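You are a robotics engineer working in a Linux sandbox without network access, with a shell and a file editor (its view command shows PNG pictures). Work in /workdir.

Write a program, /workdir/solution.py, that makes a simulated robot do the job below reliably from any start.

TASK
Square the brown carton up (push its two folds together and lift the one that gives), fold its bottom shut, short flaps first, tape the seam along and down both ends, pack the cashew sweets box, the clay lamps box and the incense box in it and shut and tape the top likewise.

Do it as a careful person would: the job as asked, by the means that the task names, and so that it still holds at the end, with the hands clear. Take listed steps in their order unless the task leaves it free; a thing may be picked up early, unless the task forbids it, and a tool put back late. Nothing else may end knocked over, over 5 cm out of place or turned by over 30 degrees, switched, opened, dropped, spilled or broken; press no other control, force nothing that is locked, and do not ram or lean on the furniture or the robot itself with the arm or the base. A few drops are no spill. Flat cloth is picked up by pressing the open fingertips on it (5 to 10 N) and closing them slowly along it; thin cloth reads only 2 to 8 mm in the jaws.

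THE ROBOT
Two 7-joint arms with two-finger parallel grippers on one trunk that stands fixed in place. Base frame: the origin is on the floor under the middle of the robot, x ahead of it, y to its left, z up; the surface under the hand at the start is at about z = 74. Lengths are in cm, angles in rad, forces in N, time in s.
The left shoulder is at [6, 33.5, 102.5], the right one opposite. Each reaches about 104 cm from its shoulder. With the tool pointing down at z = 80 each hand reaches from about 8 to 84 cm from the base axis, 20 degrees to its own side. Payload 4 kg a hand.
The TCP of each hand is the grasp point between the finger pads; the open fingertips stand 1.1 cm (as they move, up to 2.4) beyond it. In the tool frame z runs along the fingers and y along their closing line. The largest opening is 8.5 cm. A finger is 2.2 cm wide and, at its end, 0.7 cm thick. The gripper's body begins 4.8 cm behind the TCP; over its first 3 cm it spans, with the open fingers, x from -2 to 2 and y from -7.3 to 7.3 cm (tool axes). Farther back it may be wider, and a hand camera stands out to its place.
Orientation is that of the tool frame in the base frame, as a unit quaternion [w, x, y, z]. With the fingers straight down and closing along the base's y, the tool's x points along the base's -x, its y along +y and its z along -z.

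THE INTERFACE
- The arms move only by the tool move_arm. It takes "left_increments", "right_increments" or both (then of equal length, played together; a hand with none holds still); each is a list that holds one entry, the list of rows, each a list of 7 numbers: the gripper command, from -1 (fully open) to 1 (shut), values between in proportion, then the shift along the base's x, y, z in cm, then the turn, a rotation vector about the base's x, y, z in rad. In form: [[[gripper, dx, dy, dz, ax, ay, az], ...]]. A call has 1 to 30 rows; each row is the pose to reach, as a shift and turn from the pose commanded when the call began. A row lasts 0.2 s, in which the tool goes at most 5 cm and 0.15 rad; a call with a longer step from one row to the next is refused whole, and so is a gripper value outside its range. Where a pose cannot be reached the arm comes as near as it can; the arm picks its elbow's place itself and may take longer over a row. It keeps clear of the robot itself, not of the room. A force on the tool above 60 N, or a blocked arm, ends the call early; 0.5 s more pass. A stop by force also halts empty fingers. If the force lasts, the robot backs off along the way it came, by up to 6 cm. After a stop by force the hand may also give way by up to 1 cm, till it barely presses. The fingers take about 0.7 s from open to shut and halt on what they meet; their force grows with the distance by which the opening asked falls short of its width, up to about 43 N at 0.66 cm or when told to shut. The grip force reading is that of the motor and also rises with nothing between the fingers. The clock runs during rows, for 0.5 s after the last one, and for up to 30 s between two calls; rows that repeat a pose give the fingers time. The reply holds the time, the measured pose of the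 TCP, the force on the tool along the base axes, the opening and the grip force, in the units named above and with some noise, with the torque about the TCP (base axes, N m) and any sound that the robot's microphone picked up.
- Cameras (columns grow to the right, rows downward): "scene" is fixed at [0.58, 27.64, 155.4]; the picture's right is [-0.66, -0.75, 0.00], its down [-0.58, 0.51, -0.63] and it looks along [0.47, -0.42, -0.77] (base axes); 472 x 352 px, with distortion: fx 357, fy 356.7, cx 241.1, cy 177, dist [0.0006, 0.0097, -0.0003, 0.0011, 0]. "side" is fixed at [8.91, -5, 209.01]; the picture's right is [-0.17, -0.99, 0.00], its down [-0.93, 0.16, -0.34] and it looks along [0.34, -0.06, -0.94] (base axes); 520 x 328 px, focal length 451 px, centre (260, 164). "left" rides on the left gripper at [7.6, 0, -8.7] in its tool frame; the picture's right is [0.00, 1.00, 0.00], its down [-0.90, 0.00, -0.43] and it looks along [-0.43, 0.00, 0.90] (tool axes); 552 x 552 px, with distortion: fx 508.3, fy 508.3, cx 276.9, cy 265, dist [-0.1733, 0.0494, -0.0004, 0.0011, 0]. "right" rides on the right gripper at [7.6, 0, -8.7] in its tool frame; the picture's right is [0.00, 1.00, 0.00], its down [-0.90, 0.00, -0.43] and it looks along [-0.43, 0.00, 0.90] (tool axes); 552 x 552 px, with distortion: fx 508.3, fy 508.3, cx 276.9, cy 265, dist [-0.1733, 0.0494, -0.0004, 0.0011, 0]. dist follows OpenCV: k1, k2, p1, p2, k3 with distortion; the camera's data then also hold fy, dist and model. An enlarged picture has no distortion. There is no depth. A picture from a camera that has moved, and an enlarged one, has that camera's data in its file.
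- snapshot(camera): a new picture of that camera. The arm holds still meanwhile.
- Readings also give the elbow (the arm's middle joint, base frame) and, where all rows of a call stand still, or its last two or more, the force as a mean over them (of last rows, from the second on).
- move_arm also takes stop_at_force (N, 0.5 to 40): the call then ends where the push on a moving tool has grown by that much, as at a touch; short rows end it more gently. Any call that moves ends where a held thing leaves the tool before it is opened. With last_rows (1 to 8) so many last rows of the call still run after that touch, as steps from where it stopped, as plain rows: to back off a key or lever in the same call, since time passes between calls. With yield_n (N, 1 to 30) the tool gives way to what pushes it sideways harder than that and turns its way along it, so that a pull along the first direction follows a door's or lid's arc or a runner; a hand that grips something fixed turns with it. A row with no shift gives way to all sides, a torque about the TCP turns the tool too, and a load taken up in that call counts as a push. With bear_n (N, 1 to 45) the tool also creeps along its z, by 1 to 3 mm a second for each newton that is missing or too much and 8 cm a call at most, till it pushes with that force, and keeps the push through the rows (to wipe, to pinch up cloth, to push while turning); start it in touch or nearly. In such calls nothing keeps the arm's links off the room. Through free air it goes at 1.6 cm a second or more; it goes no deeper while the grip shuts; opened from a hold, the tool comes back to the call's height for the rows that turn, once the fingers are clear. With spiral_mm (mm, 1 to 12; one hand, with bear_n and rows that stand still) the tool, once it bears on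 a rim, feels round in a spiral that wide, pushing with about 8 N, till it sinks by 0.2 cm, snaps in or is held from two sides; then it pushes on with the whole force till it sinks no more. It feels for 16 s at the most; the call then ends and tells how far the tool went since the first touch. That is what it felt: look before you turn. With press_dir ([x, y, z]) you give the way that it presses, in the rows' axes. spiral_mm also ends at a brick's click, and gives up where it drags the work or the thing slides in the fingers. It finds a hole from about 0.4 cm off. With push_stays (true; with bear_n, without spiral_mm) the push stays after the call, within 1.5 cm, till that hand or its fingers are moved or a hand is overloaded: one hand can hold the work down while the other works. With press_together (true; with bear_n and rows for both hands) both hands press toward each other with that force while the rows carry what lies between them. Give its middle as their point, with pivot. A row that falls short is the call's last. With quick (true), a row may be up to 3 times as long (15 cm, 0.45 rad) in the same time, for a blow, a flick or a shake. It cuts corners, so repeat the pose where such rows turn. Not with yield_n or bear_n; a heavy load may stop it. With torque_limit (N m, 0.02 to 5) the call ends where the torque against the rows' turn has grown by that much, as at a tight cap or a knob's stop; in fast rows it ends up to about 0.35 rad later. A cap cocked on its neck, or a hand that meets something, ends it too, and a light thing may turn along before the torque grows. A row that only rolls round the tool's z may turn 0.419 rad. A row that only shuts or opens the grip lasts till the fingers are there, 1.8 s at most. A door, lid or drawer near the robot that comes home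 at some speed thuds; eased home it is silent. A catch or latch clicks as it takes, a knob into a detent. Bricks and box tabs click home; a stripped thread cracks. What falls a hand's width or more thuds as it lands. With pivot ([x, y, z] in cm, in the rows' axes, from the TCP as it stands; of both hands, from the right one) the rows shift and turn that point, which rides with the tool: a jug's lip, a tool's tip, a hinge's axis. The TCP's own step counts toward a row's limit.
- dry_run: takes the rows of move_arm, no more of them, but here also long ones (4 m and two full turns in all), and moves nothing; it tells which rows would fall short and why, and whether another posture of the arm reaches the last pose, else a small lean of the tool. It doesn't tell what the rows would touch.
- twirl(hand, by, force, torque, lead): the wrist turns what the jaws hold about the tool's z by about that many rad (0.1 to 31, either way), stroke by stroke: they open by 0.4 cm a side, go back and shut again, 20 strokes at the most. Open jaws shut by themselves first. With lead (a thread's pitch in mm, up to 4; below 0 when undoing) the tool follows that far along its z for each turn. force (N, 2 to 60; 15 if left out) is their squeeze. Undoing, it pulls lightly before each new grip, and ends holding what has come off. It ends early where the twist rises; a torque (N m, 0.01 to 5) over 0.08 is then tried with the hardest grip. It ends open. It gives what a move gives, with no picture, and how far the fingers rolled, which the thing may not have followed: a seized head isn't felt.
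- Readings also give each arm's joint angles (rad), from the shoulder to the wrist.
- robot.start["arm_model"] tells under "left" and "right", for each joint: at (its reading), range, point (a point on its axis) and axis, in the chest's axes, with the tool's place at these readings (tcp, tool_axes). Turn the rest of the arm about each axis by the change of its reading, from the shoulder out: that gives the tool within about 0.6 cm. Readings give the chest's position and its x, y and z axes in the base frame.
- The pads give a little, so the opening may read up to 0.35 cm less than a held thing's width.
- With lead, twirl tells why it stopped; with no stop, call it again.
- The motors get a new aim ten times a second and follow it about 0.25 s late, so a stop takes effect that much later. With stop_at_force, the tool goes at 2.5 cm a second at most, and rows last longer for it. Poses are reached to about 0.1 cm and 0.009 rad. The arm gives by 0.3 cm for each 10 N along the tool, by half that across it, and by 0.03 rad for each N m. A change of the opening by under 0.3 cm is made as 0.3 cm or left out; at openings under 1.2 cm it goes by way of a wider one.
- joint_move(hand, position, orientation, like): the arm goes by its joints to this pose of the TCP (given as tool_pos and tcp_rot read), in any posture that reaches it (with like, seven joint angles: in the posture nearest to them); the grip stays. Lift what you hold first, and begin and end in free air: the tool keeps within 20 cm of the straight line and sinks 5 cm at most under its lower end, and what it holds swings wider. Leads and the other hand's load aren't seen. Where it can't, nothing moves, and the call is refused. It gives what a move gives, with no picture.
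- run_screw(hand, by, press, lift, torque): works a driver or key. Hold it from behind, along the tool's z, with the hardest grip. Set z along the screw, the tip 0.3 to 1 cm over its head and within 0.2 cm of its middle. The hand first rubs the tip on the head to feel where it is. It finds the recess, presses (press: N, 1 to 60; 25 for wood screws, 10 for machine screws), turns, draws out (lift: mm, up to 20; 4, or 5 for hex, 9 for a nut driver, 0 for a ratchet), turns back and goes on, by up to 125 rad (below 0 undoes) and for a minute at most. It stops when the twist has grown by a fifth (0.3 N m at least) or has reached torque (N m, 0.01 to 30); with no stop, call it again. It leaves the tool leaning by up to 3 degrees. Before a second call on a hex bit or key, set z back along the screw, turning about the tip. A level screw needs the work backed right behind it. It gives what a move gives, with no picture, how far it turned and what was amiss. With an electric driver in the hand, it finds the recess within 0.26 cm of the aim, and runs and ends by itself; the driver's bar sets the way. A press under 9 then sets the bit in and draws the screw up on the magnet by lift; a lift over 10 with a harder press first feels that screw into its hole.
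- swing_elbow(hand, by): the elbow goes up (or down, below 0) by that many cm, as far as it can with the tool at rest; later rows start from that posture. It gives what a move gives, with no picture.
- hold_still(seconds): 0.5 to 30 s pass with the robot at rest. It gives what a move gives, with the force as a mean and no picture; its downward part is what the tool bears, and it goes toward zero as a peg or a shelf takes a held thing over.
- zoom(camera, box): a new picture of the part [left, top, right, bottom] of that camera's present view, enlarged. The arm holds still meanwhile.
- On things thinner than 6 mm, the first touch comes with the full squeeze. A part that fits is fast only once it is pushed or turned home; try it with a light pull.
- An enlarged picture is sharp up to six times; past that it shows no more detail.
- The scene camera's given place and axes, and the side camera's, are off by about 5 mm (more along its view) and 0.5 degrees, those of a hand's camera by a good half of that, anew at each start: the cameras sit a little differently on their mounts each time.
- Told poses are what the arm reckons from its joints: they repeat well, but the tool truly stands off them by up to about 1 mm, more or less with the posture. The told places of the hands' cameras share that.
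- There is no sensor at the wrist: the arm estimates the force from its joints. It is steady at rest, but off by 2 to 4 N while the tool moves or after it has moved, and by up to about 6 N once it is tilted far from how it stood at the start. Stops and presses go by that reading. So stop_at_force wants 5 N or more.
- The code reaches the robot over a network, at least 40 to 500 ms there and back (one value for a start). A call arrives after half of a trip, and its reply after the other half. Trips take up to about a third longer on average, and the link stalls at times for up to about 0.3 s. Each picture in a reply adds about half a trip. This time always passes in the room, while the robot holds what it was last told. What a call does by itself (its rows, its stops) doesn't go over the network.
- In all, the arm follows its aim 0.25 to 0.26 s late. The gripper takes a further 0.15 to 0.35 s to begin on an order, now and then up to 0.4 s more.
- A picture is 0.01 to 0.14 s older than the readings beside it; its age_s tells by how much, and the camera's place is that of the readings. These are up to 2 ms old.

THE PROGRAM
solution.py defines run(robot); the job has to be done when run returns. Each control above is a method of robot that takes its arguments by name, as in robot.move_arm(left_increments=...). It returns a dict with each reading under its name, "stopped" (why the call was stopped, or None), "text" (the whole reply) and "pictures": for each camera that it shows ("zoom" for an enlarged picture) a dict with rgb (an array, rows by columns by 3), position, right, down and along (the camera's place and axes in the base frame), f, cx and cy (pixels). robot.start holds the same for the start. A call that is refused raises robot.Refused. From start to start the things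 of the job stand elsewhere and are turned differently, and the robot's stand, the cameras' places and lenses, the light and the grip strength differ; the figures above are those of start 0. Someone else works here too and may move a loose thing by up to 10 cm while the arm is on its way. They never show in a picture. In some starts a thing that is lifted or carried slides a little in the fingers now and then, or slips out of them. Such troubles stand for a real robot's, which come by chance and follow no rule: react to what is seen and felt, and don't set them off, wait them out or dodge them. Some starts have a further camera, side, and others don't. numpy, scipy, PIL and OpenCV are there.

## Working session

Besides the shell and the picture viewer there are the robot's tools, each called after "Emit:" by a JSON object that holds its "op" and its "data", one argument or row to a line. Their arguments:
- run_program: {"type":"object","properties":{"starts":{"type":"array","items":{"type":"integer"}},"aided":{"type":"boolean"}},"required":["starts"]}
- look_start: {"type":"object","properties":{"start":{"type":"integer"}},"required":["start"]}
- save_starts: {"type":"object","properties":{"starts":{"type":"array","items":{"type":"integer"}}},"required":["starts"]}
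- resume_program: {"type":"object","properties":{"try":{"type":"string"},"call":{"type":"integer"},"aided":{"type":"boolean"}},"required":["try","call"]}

Start 0 reads:
clock: 0.0
left_tool_pos: [51.59, 17.07, 102.01]
left_tcp_rot: [0.0, 0.0, 1.0, 0.0]
left_contact_force: [0.0, 0.0, 0.0]
left_moment: [0.0, 0.0, 0.0]
left_width: 8.51
left_grip_force: 0.1
left_joint angles: [-0.089, 0.532, -0.712, 1.361, 0.346, 1.374, 2.52]
left_elbow: [26.9, 35.61, 138.9]
right_tool_pos: [49.11, -30.46, 101.62]
right_tcp_rot: [0.001, 0.001, 1.0, 0.0]
right_contact_force: [0.0, 0.0, 0.0]
right_moment: [0.0, 0.0, 0.0]
right_width: 8.51
right_grip_force: 0.0
right_joint angles: [-0.627, 0.534, -1.087, 1.545, 0.48, 1.353, 2.632]
right_elbow: [22.41, -46.01, 139.01]
chest position: [0.01, -0.0, 102.46]
chest axes: [[1.0, 0.0, 0.0], [0.0, 1.0, 0.0], [0.0, 0.0, 1.0]]
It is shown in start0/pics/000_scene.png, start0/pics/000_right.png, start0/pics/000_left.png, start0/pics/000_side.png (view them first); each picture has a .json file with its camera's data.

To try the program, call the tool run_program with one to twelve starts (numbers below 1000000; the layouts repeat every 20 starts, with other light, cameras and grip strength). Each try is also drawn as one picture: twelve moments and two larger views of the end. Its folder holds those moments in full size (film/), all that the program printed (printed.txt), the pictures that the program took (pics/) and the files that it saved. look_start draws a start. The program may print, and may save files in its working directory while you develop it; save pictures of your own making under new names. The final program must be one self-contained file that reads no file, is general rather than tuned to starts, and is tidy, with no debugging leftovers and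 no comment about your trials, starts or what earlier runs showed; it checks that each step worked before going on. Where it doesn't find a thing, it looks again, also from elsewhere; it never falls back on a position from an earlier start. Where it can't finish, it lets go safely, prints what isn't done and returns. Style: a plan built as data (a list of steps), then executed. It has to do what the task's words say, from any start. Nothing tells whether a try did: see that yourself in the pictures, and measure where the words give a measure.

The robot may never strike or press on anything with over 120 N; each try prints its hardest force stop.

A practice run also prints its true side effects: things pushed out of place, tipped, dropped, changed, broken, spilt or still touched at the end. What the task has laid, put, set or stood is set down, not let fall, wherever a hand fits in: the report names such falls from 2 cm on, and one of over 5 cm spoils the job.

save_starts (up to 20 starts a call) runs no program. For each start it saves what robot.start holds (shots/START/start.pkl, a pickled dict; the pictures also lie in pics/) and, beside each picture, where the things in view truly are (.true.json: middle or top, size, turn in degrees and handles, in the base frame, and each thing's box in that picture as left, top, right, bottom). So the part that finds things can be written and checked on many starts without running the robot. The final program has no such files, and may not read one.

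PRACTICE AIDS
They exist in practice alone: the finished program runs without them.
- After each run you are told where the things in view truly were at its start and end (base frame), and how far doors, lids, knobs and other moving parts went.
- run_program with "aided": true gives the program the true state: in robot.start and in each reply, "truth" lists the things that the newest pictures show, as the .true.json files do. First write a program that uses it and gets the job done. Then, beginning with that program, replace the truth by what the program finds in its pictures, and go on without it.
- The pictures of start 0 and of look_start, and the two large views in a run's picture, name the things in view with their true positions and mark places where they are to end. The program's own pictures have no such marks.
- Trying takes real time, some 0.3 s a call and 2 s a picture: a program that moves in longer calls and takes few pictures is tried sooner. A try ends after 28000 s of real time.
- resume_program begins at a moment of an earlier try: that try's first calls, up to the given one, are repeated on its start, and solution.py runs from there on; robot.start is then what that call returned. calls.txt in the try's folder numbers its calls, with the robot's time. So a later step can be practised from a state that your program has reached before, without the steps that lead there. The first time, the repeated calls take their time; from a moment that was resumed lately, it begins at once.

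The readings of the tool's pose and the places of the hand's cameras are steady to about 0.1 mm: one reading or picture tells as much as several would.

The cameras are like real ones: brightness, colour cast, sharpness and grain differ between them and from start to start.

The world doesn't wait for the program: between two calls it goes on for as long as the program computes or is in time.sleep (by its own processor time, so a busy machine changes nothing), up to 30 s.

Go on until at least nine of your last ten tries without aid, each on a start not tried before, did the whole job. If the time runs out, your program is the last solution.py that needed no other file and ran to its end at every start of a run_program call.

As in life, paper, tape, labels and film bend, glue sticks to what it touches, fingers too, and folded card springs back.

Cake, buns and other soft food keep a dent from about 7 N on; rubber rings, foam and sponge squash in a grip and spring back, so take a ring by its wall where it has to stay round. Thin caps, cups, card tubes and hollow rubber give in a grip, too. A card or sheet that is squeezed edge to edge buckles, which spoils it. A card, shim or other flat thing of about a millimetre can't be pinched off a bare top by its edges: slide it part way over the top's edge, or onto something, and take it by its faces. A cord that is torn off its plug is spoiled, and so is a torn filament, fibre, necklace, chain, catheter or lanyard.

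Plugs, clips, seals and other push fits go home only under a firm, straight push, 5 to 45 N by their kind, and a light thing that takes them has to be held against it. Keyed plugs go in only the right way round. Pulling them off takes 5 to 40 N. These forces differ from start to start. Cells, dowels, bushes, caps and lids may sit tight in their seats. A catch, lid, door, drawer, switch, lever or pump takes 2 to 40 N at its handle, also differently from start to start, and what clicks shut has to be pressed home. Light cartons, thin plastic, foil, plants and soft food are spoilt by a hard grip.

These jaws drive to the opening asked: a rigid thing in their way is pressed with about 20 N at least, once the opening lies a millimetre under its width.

```bash
cd /workdir && ls -laR . | head -50 && cat start0/pics/*.json && nproc && free -g && python3 -c "import sys; print(sys.version)"; pip list 2>/dev/null | head -60
```

```text
.:
total 16
drwxr-xr-x  4 agent agent 4096 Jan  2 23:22 .
drwxr-xr-x 22 root  root  4096 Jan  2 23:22 ..
drwxr-xr-x  2 agent agent 4096 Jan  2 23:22 pics
drwxr-xr-x  3 agent agent 4096 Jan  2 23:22 start0

./pics:
total 8
drwxr-xr-x 2 agent agent 4096 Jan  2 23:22 .
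drwxr-xr-x 4 agent agent 4096 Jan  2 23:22 ..

./start0:
total 12
drwxr-xr-x 3 agent agent 4096 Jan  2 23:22 .
drwxr-xr-x 4 agent agent 4096 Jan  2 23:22 ..
drwxr-xr-x 2 agent agent 4096 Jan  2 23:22 pics

./start0/pics:
total 1272
drwxr-xr-x 2 agent agent   4096 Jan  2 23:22 .
drwxr-xr-x 3 agent agent   4096 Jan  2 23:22 ..
-rw-r--r-- 1 agent agent    273 Jan  1  1970 000_left.json
-rw-r--r-- 1 agent agent 393033 Jan  1  1970 000_left.png
-rw-r--r-- 1 agent agent    275 Jan  1  1970 000_right.json
-rw-r--r-- 1 agent agent 323382 Jan  1  1970 000_right.png
-rw-r--r-- 1 agent agent    273 Jan  1  1970 000_scene.json
-rw-r--r-- 1 agent agent 268177 Jan  1  1970 000_scene.png
-rw-r--r-- 1 agent agent    194 Jan  1  1970 000_side.json
-rw-r--r-- 1 agent agent 288198 Jan  1  1970 000_side.png
{"position": [43.9, 17.05, 110.71], "right": [-0.0006, 1.0, -0.0006], "down": [0.9031, 0.0008, 0.4295], "along": [0.4295, -0.0003, -0.9031], "f": 508.3, "cx": 276.9, "cy": 265.0, "fy": 508.3, "dist": [-0.1733, 0.0494, -0.0004, 0.0011, 0], "model": "radial", "age_s": 0.025}{"position": [41.51, -30.44, 110.33], "right": [0.0008, 1.0, -0.0002], "down": [0.9019, -0.0006, 0.4321], "along": [0.4321, -0.0005, -0.9019], "f": 508.3, "cx": 276.9, "cy": 265.0, "fy": 508.3, "dist": [-0.1733, 0.0494, -0.0004, 0.0011, 0], "model": "radial", "age_s": 0.032}{"position": [0.58, 27.64, 155.4], "right": [-0.6628, -0.7488, 0.0], "down": [-0.5794, 0.5129, -0.6334], "along": [0.4743, -0.4198, -0.7738], "f": 357.0, "cx": 241.1, "cy": 177.0, "fy": 356.7, "dist": [0.0006, 0.0097, -0.0003, 0.0011, 0], "model": "radial", "age_s": 0.042}{"position": [8.91, -5.0, 209.01], "right": [-0.1673, -0.9859, 0.0], "down": [-0.926, 0.1572, -0.3433], "along": [0.3385, -0.0574, -0.9392], "f": 450.6, "cx": 260.0, "cy": 164.0, "age_s":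 0.042}2
               total        used        free      shared  buff/cache   available
Mem:               3           0           3           0           0           3
Swap:              0           0           0
3.13.15 (main, Aug  5 2026, 12:25:43) [GCC 15.3.0]
```

View /workdir/start0/pics/000_scene.png

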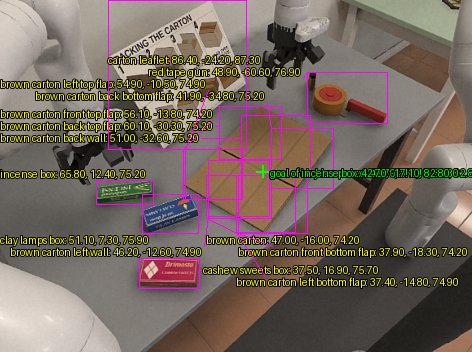

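View /workdir/start0/pics/000_side.png

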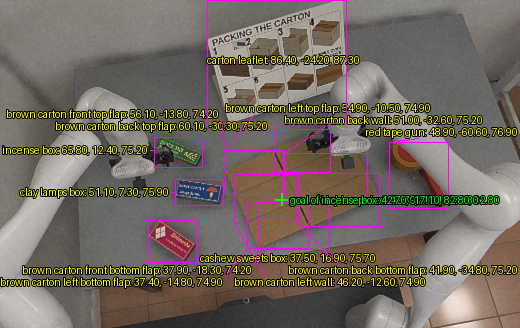

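View /workdir/start0/pics/000_left.png

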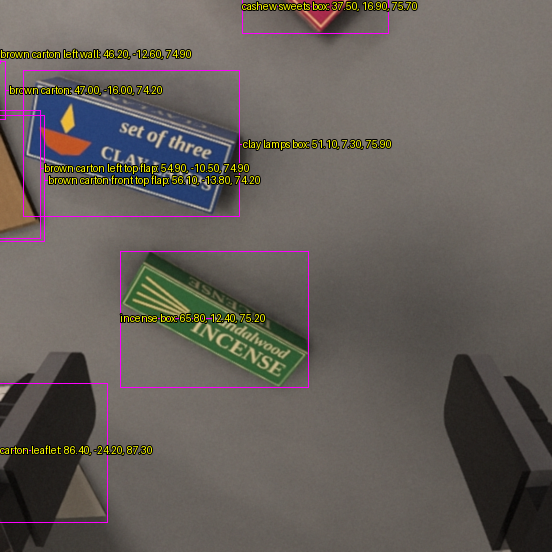

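View /workdir/start0/pics/000_right.png

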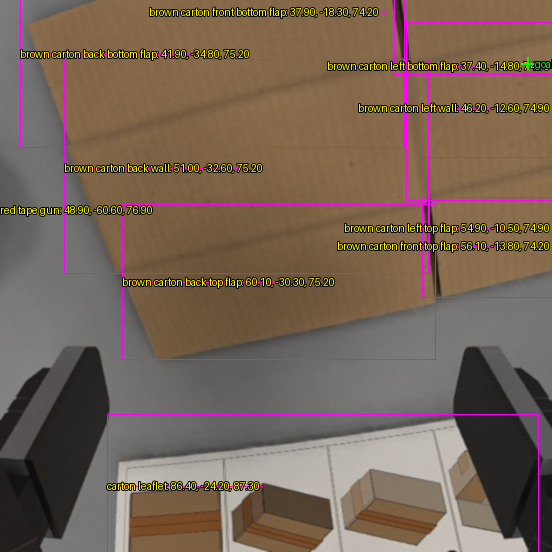

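Emit:
{"op": "save_starts", "data": {
  "starts": [0,1,2,3,4,5,6,7,8,9,10,11,12,13,14,15,16,17,18,19]
}}

```text
shots/0: start.pkl, pics/000_scene.true.json, pics/000_right.true.json, pics/000_left.true.json, pics/000_side.true.json
shots/1: start.pkl, pics/000_scene.true.json, pics/000_right.true.json, pics/000_left.true.json, pics/000_side.true.json
shots/2: start.pkl, pics/000_scene.true.json, pics/000_right.true.json, pics/000_left.true.json, pics/000_side.true.json
shots/3: start.pkl, pics/000_scene.true.json, pics/000_right.true.json, pics/000_left.true.json, pics/000_side.true.json
shots/4: start.pkl, pics/000_scene.true.json, pics/000_right.true.json, pics/000_left.true.json, pics/000_side.true.json
shots/5: start.pkl, pics/000_scene.true.json, pics/000_right.true.json, pics/000_left.true.json, pics/000_side.true.json
shots/6: start.pkl, pics/000_scene.true.json, pics/000_right.true.json, pics/000_left.true.json, pics/000_side.true.json
shots/7: start.pkl, pics/000_scene.true.json, pics/000_right.true.json, pics/000_left.true.json, pics/000_side.true.json
shots/8: start.pkl, pics/000_scene.true.json, pics/000_right.true.json, pics/000_left.true.json, pics/000_side.true.json
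shots/9: start.pkl, pics/000_scene.true.json, pics/000_right.true.json, pics/000_left.true.json, pics/000_side.true.json
shots/10: start.pkl, pics/000_scene.true.json, pics/000_right.true.json, pics/000_left.true.json, pics/000_side.true.json
shots/11: start.pkl, pics/000_scene.true.json, pics/000_right.true.json, pics/000_left.true.json, pics/000_side.true.json
shots/12: start.pkl, pics/000_scene.true.json, pics/000_right.true.json, pics/000_left.true.json, pics/000_side.true.json
shots/13: start.pkl, pics/000_scene.true.json, pics/000_right.true.json, pics/000_left.true.json, pics/000_side.true.json
shots/14: start.pkl, pics/000_scene.true.json, pics/000_right.true.json, pics/000_left.true.json, pics/000_side.true.json
shots/15: start.pkl, pics/000_scene.true.json, pics/000_right.true.json, pics/000_left.true.json, pics/000_side.true.json
shots/16: start.pkl, pics/000_scene.true.json, pics/000_right.true.json, pics/000_left.true.json, pics/000_side.true.json
shots/17: start.pkl, pics/000_scene.true.json, pics/000_right.true.json, pics/000_left.true.json, pics/000_side.true.json
shots/18: start.pkl, pics/000_scene.true.json, pics/000_right.true.json, pics/000_left.true.json, pics/000_side.true.json
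shots/19: start.pkl, pics/000_scene.true.json, pics/000_right.true.json, pics/000_left.true.json, pics/000_side.true.json
```

```bash
cd /workdir && ls shots/0 shots/0/pics && cat shots/0/pics/000_scene.true.json && python3 -c "
import pickle
s=pickle.load(open('shots/0/start.pkl','rb'))
for k,v in s.items():
    if k=='pictures':
        for c,p in v.items(): print(c,{a:(b if a!='rgb' else b.shape) for a,b in p.items()})
    else: print(k,repr(v))
"; python3 -c "
import numpy,scipy,cv2,PIL;print(numpy.__version__,scipy.__version__,cv2.__version__,PIL.__version__)"; python3 -c "import matplotlib"; which gcc g++
```

```text
shots/0:
pics
start.pkl

shots/0/pics:
000_left.json
000_left.png
000_left.true.json
000_right.json
000_right.png
000_right.true.json
000_scene.json
000_scene.png
000_scene.true.json
000_side.json
000_side.png
000_side.true.json
{"time_s": 0.0, "things": [{"name": "brown carton", "centre": [47.0, -16.0, 74.2], "size": [24.0, 10.1, 0.4], "yaw": -76.0, "tilt": 0, "foot_top_z": [74.0, 74.3], "box": [206, 175, 271, 218]}, {"name": "cashew sweets box", "centre": [37.5, 16.9, 75.7], "size": [13.0, 5.6, 3.4], "yaw": -133.0, "tilt": 0, "foot_top_z": [74.0, 77.4], "box": [139, 258, 199, 288]}, {"name": "brown carton inside", "top": [42.7, -17.1, 82.8], "size": [22.8, 15.8], "yaw": -76.0}, {"name": "clay lamps box", "centre": [51.1, 7.3, 75.9], "size": [13.5, 5.2, 3.8], "yaw": 71.0, "tilt": 0, "foot_top_z": [74.0, 77.8], "box": [142, 194, 198, 233]}, {"name": "incense box", "centre": [65.8, 12.4, 75.2], "size": [15.0, 4.2, 2.4], "yaw": 57.0, "tilt": 0, "foot_top_z": [74.0, 76.4], "box": [96, 180, 153, 204]}, {"name": "brown carton back wall", "centre": [51.0, -32.6, 75.2], "moves": "turns", "axis": [-0.97, -0.24, 0.0], "pivot": [53.9, -44.2, 75.0], "now": 178.0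, "shut_open": [90.0, 0.0], "box": [241, 115, 310, 175]}, {"name": "brown carton back bottom flap", "centre": [41.9, -34.8, 75.2], "handles": [[39.5, -39.4, 75.2]], "moves": "turns", "axis": [0.24, -0.97, 0.0], "pivot": [46.1, -33.8, 75.2], "now": 0.0, "shut_open": [90.0, 0.0], "box": [271, 128, 333, 188]}, {"name": "brown carton back top flap", "centre": [60.1, -30.3, 75.2], "handles": [[63.5, -29.5, 75.2]], "moves": "turns", "axis": [-0.24, 0.97, 0.0], "pivot": [55.9, -31.4, 75.2], "now": 0.0, "shut_open": [90.0, 0.0], "box": [219, 106, 281, 159]}, {"name": "brown carton front bottom flap", "centre": [37.9, -18.3, 74.2], "handles": [[33.6, -15.3, 74.2]], "moves": "turns", "axis": [-0.24, 0.97, 0.0], "pivot": [42.1, -17.2, 74.2], "now": 0.0, "shut_open": [90.0, 0.0], "box": [238, 175, 307, 233]}, {"name": "brown carton left wall", "centre": [46.2, -12.6, 74.9], "moves": "turns", "axis": [-0.97, -0.24, 0.0], "pivot": [48.2, -20.9, 75.0], "now": 2.0, "shut_open": [90.0, 0.0], "box": [208, 160, 269, 216]}, {"name": "brown carton front top flap", "centre": [56.1, -13.8, 74.2], "handles": [[59.5, -13.0, 74.2]], "moves": "turns", "axis": [0.24, -0.97, 0.0], "pivot": [51.9, -14.9, 74.2], "now": 0.0, "shut_open": [90.0, 0.0], "box": [183, 149, 241, 199]}, {"name": "brown carton left bottom flap", "centre": [37.4, -14.8, 74.9], "handles": [[34.7, -18.2, 75.0]], "moves": "turns", "axis": [0.24, -0.97, 0.03], "pivot": [41.6, -13.7, 74.9], "now": 0.0, "shut_open": [90.0, 0.0], "box": [236, 175, 295, 232]}, {"name": "brown carton left top flap", "centre": [54.9, -10.5, 74.9], "handles": [[58.3, -9.7, 74.9]], "moves": "turns", "axis": [-0.24, 0.97, -0.03], "pivot": [50.7, -11.5, 74.9], "now": 0.0, "shut_open": [90.0, 0.0], "box": [185, 149, 242, 199]}, {"name": "red tape gun", "centre":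 [48.9, -60.6, 76.9], "size": [30.7, 12.5, 5.8], "yaw": 10.0, "tilt": 0, "foot_top_z": [74.0, 79.8], "handles": [[40.0, -63.9, 76.9]], "box": [307, 72, 387, 123]}, {"name": "carton leaflet", "centre": [86.4, -24.2, 87.3], "size": [42.0, 19.3, 26.5], "yaw": -80.0, "tilt": 0, "foot_top_z": [74.0, 100.5], "box": [108, 0, 246, 149]}]}stopped None
text 'clock: 0.0\nleft_tool_pos: [51.59, 17.07, 102.01]\nleft_tcp_rot: [0.0, 0.0, 1.0, 0.0]\nleft_contact_force: [0.0, 0.0, 0.0]\nleft_moment: [0.0, 0.0, 0.0]\nleft_width: 8.51\nleft_grip_force: 0.1\nleft_joint angles: [-0.089, 0.532, -0.712, 1.361, 0.346, 1.374, 2.52]\nleft_elbow: [26.9, 35.61, 138.9]\nright_tool_pos: [49.11, -30.46, 101.62]\nright_tcp_rot: [0.001, 0.001, 1.0, 0.0]\nright_contact_force: [0.0, 0.0, 0.0]\nright_moment: [0.0, 0.0, 0.0]\nright_width: 8.51\nright_grip_force: 0.0\nright_joint angles: [-0.627, 0.534, -1.087, 1.545, 0.48, 1.353, 2.632]\nright_elbow: [22.41, -46.01, 139.01]\nchest position: [0.01, -0.0, 102.46]\nchest axes: [[1.0, 0.0, 0.0], [0.0, 1.0, 0.0], [0.0, 0.0, 1.0]]'
clock 0.0
left_tool_pos [51.59, 17.07, 102.01]
left_tcp_rot [0.0, 0.0, 1.0, 0.0]
left_contact_force [0.0, 0.0, 0.0]
left_moment [0.0, 0.0, 0.0]
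left_width 8.51
left_grip_force 0.1
left_joint angles [-0.089, 0.532, -0.712, 1.361, 0.346, 1.374, 2.52]
left_elbow [26.9, 35.61, 138.9]
right_tool_pos [49.11, -30.46, 101.62]
right_tcp_rot [0.001, 0.001, 1.0, 0.0]
right_contact_force [0.0, 0.0, 0.0]
right_moment [0.0, 0.0, 0.0]
right_width 8.51
right_grip_force 0.0
right_joint angles [-0.627, 0.534, -1.087, 1.545, 0.48, 1.353, 2.632]
right_elbow [22.41, -46.01, 139.01]
chest position [0.01, -0.0, 102.46]
chest axes [[1.0, 0.0, 0.0], [0.0, 1.0, 0.0], [0.0, 0.0, 1.0]]
scene {'position': array([  0.58,  27.64, 155.4 ]), 'right': array([-0.6628, -0.7488,  0.    ]), 'down': array([-0.5794,  0.5129, -0.6334]), 'along': array([ 0.4743, -0.4198, -0.7738]), 'f': 357.0, 'cx': 241.1, 'cy': 177.0, 'fy': 356.7, 'dist': array([ 0.0006,  0.0097, -0.0003,  0.0011,  0.    ]), 'model': 'radial', 'age_s': 0.042, 'rgb': (352, 472, 3)}
right {'position': array([ 41.51, -30.44, 110.33]), 'right': array([ 8.e-04,  1.e+00, -2.e-04]), 'down': array([ 9.019e-01, -6.000e-04,  4.321e-01]), 'along': array([ 4.321e-01, -5.000e-04, -9.019e-01]), 'f': 508.3, 'cx': 276.9, 'cy': 265.0, 'fy': 508.3, 'dist': array([-0.1733,  0.0494, -0.0004,  0.0011,  0.    ]), 'model': 'radial', 'age_s': 0.032, 'rgb': (552, 552, 3)}
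left {'position': array([ 43.9 ,  17.05, 110.71]), 'right': array([-6.e-04,  1.e+00, -6.e-04]), 'down': array([9.031e-01, 8.000e-04, 4.295e-01]), 'along': array([ 4.295e-01, -3.000e-04, -9.031e-01]), 'f': 508.3, 'cx': 276.9, 'cy': 265.0, 'fy': 508.3, 'dist': array([-0.1733,  0.0494, -0.0004,  0.0011,  0.    ]), 'model': 'radial', 'age_s': 0.025, 'rgb': (552, 552, 3)}
side {'position': array([  8.91,  -5.  , 209.01]), 'right': array([-0.1673, -0.9859,  0.    ]), 'down': array([-0.926 ,  0.1572, -0.3433]), 'along': array([ 0.3385, -0.0574, -0.9392]), 'f': 450.6, 'cx': 260.0, 'cy': 164.0, 'age_s': 0.042, 'rgb': (328, 520, 3)}
arm_model {'left': {'at': [-0.08901, 0.53302, -0.71262, 1.36066, 0.34558, 1.3734, 2.51991], 'range': [[-3.05433, 3.05433], [-2.19911, 2.19911], [-3.05433, 3.05433], [0.03491, 2.53073], [-3.05433, 3.05433], [-2.04204, 2.04204], [-3.05433, 3.05433]], 'point': [[6.0, 33.0, -12.84], [5.95, 33.54, 0.0], [16.54, 35.12, 18.12], [26.88, 35.56, 36.45], [43.18, 23.15, 32.57], [51.61, 17.09, 30.49], [51.6, 17.08, 13.75]], 'axis': [[0.0, 0.0, -1.0], [-0.0889, 0.996, 0.0], [0.5061, 0.0452, 0.8613], [0.4936, 0.8037, -0.3322], [0.7973, -0.5708, -0.1963], [0.5821, 0.8131, -0.0001], [-0.0002, 0.0001, -1.0]], 'slides': [False, False, False, False, False, False, False], 'tcp': [51.6, 17.08, -0.46], 'tool_axes': [[-1.0, -0.0004, 0.0002], [-0.0004, 1.0, 0.0001], [-0.0002, 0.0001, -1.0]]}, 'right': {'at': [-0.62622, 0.5332, -1.08751, 1.54479, 0.47997, 1.35298, 2.63231], 'range': [[-3.05433, 3.05433], [-2.19911, 2.19911], [-3.05433, 3.05433], [0.03491, 2.53073], [-3.05433, 3.05433], [-2.04204, 2.04204], [-3.05433, 3.05433]], 'point': [[6.0, -33.0, -12.84], [5.69, -33.44, 0.0], [13.98, -40.22, 18.12], [22.42, -45.96, 36.52], [39.99, -35.54, 32.35], [49.03, -30.49, 30.09], [49.06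, -30.47, 13.34]], 'axis': [[0.0, 0.0, 1.0], [0.5861, 0.8102, 0.0], [-0.4119, 0.2979, -0.8612], [-0.3455, 0.8234, 0.4501], [-0.8536, -0.4751, 0.2138], [-0.4865, 0.8737, -0.001], [-0.0025, -0.0002, 1.0]], 'slides': [False, False, False, False, False, False, False], 'tcp': [49.1, -30.47, -0.86], 'tool_axes': [[-1.0, 0.0011, -0.0025], [0.0011, 1.0, 0.0002], [0.0025, 0.0002, -1.0]]}}
2.3.5 1.16.1 4.12.0 12.3.0Traceback (most recent call last):
  File "<string>", line 1, in <module>
    import matplotlib
ModuleNotFoundError: No module named 'matplotlib'
which: no gcc in (/usr/local/sbin:/usr/local/bin:/usr/sbin:/usr/bin:/sbin:/bin)
which: no g++ in (/usr/local/sbin:/usr/local/bin:/usr/sbin:/usr/bin:/sbin:/bin)
```

```bash
cd /workdir && mkdir -p v && python3 -c "
import pickle,numpy as np
from PIL import Image
for cam in ['scene','side']:
  for part in range(2):
    ims=[]
    for i in range(part*10,part*10+10):
        s=pickle.load(open(f'shots/{i}/start.pkl','rb'))
        p=s['pictures'].get(cam)
        print(i,cam,p['rgb'].shape,p['position'],p['along'],p['f'])
        ims.append(Image.fromarray(p['rgb']))
    W=max(i.width for i in ims);H=max(i.height for i in ims)
    m=Image.new('RGB',(W*4,H*3))
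    for k,i in enumerate(ims): m.paste(i,((k%4)*W,(k//4)*H))
    m.save(f'v/all_{cam}{part}.png')
"
```

```text
0 scene (352, 472, 3) [  0.58  27.64 155.4 ] [ 0.4743 -0.4198 -0.7738] 357.0
1 scene (352, 472, 3) [  1.84  36.1  151.02] [ 0.3908 -0.5521 -0.7365] 401.3
2 scene (352, 472, 3) [ 63.66  49.74 148.  ] [-0.1297 -0.6667 -0.734 ] 419.8
3 scene (352, 472, 3) [-11.14  28.76 154.92] [ 0.5057 -0.3706 -0.7791] 421.9
4 scene (352, 472, 3) [ 16.6  -80.59 139.23] [ 0.427   0.6956 -0.5777] 423.4
5 scene (352, 472, 3) [ 68.63 -83.15 133.25] [-0.2966  0.7397 -0.6041] 388.6
6 scene (352, 472, 3) [ 24.83 -76.34 148.24] [ 0.3305  0.641  -0.6927] 412.7
7 scene (352, 472, 3) [ 78.55  51.21 141.09] [-0.3656 -0.6709 -0.6451] 422.8
8 scene (352, 472, 3) [ 30.05 -78.54 145.19] [ 0.3281  0.6188 -0.7137] 422.4
9 scene (352, 472, 3) [ 23.16 -68.96 153.06] [ 0.3225  0.5607 -0.7626] 370.3
10 scene (352, 472, 3) [ 54.95 -83.27 148.12] [ 0.0305  0.6513 -0.7582] 448.5
11 scene (352, 472, 3) [ 32.01 -74.19 157.37] [ 0.1455  0.5258 -0.8381] 450.1
12 scene (352, 472, 3) [ 89.7   37.46 168.18] [-0.3862 -0.4123 -0.8251] 408.9
13 scene (352, 472, 3) [  7.03  44.08 156.01] [ 0.4116 -0.4998 -0.7621] 399.6
14 scene (352, 472, 3) [-10.92  33.49 147.42] [ 0.5454 -0.4389 -0.7141] 394.6
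15 scene (352, 472, 3) [-12.92  40.44 143.15] [ 0.6278 -0.4536 -0.6325] 467.4
16 scene (352, 472, 3) [ 85.86  37.52 146.52] [-0.4188 -0.5475 -0.7245] 355.2
17 scene (352, 472, 3) [ 31.34 -73.45 147.92] [ 0.2414  0.6716 -0.7005] 401.4
18 scene (352, 472, 3) [ -3.74 -36.14 146.85] [ 0.6052  0.359  -0.7106] 467.9
19 scene (352, 472, 3) [ -1.94  34.71 153.95] [ 0.3864 -0.4704 -0.7934] 390.4
0 side (328, 520, 3) [  8.91  -5.   209.01] [ 0.3385 -0.0574 -0.9392] 450.6
1 side (328, 520, 3) [ 19.12 -14.7  211.14] [ 0.1553  0.023  -0.9876] 450.6
2 side (328, 520, 3) [ 25.65   4.95 170.19] [ 0.2905 -0.1854 -0.9387] 351.8
3 side (328, 520, 3) [ -4.4  -10.18 208.86] [ 0.344   0.0238 -0.9387] 450.6
4 side (328, 520, 3) [ 30.56  -4.62 183.09] [ 0.218  -0.0352 -0.9753] 401.8
5 side (328, 520, 3) [ 19.78  -0.23 174.66] [ 0.1738 -0.0907 -0.9806] 450.6
6 side (328, 520, 3) [ 25.71  -4.74 177.4 ] [ 0.2053 -0.0195 -0.9785] 358.2
7 side (328, 520, 3) [ 20.97  11.96 173.27] [ 0.2352 -0.2741 -0.9325] 322.5
8 side (328, 520, 3) [ 16.9  -23.21 207.93] [ 0.3113  0.0787 -0.9471] 450.6
9 side (328, 520, 3) [ 37.26   7.07 177.4 ] [ 0.1338 -0.2055 -0.9695] 404.5
10 side (328, 520, 3) [ 22.93 -18.7  172.79] [ 3.741e-01  3.000e-04 -9.274e-01] 450.6
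11 side (328, 520, 3) [ 26.81 -10.08 178.84] [ 0.21   -0.0918 -0.9734] 359.4
12 side (328, 520, 3) [ 38.74 -53.96 164.53] [ 0.1882  0.4272 -0.8843] 450.6
13 side (328, 520, 3) [ 19.11  10.74 211.11] [ 0.2511 -0.1137 -0.9613] 450.6
14 side (328, 520, 3) [ 47.79  -0.22 178.06] [-0.0423 -0.0475 -0.998 ] 344.4
15 side (328, 520, 3) [  5.51  -5.89 211.24] [ 0.3556  0.0105 -0.9346] 450.6
16 side (328, 520, 3) [ 28.43 -24.37 179.38] [ 0.1554  0.0881 -0.9839] 316.0
17 side (328, 520, 3) [ 39.77   9.1  180.76] [ 0.1211 -0.2059 -0.9711] 323.3
18 side (328, 520, 3) [ 60.64   9.38 179.58] [-0.0715 -0.1241 -0.9897] 450.6
19 side (328, 520, 3) [ -12.42 -103.74  154.35] [ 0.4262  0.7214 -0.5458] 450.6
```

View /workdir/v/all_scene0.png

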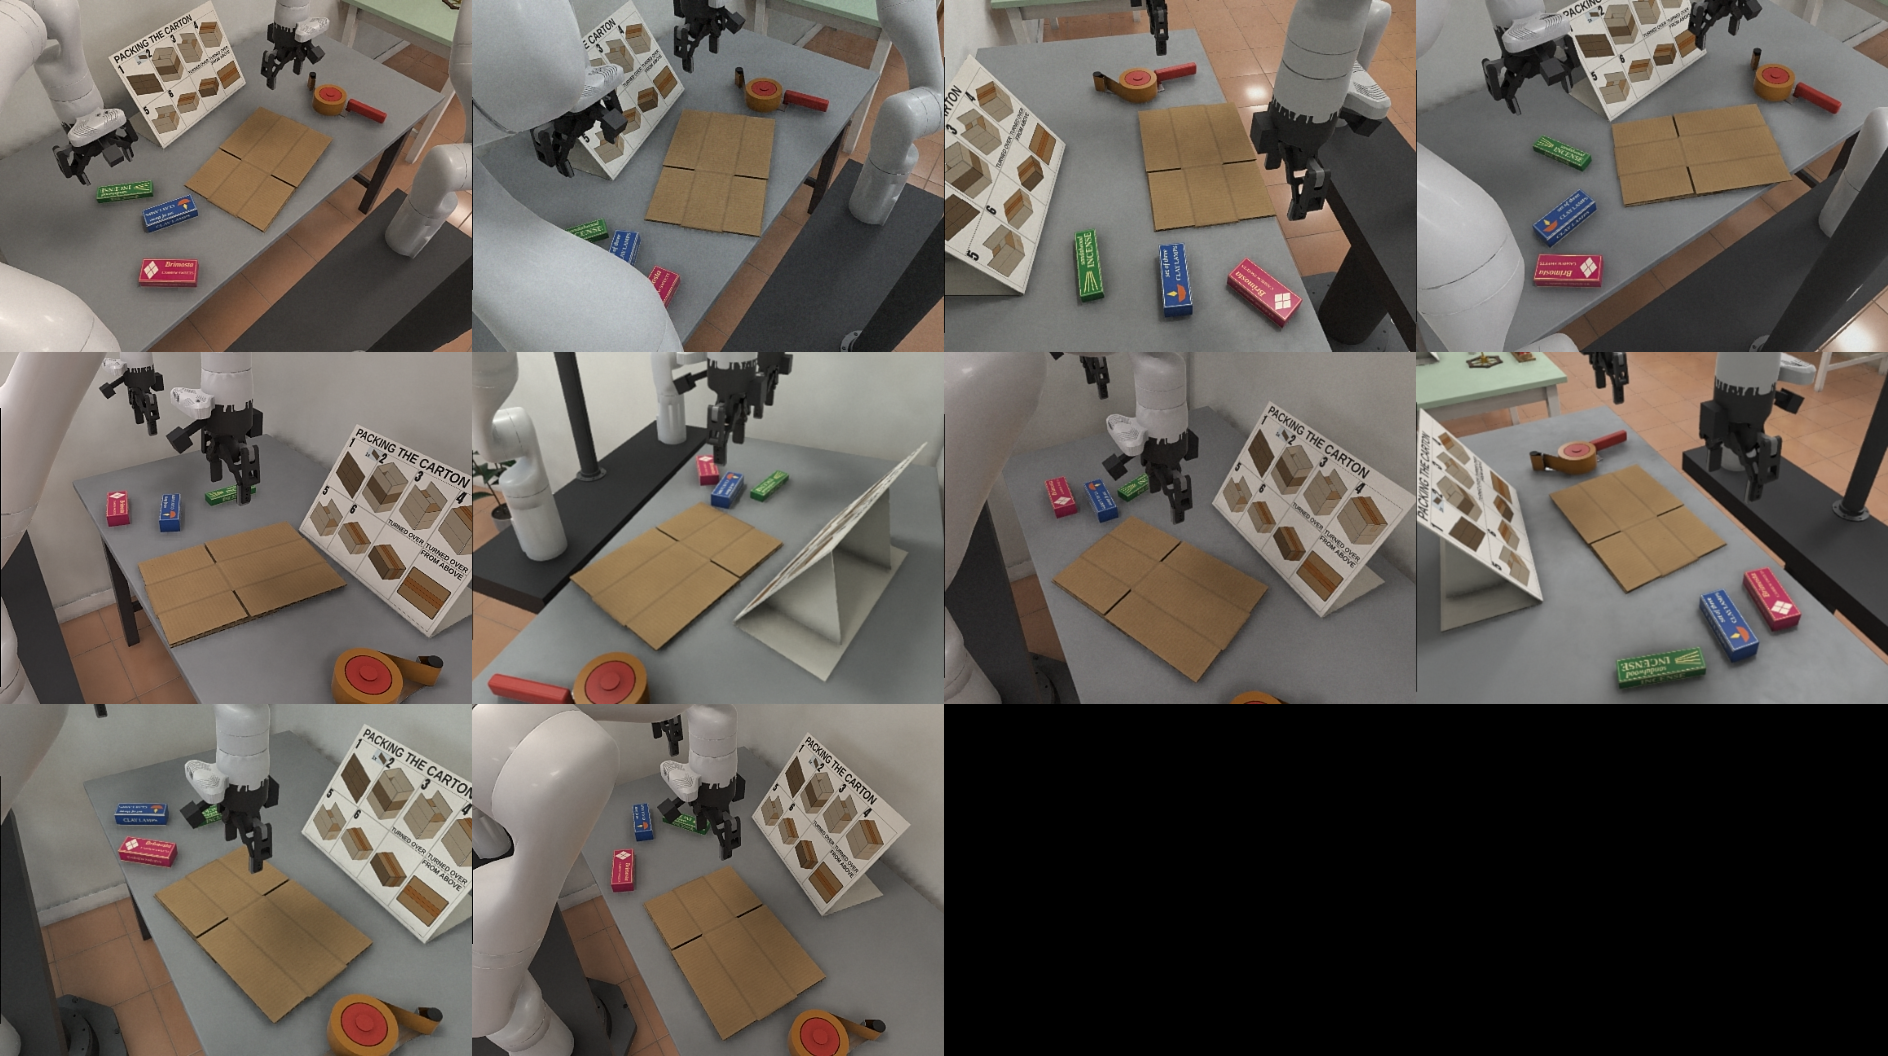

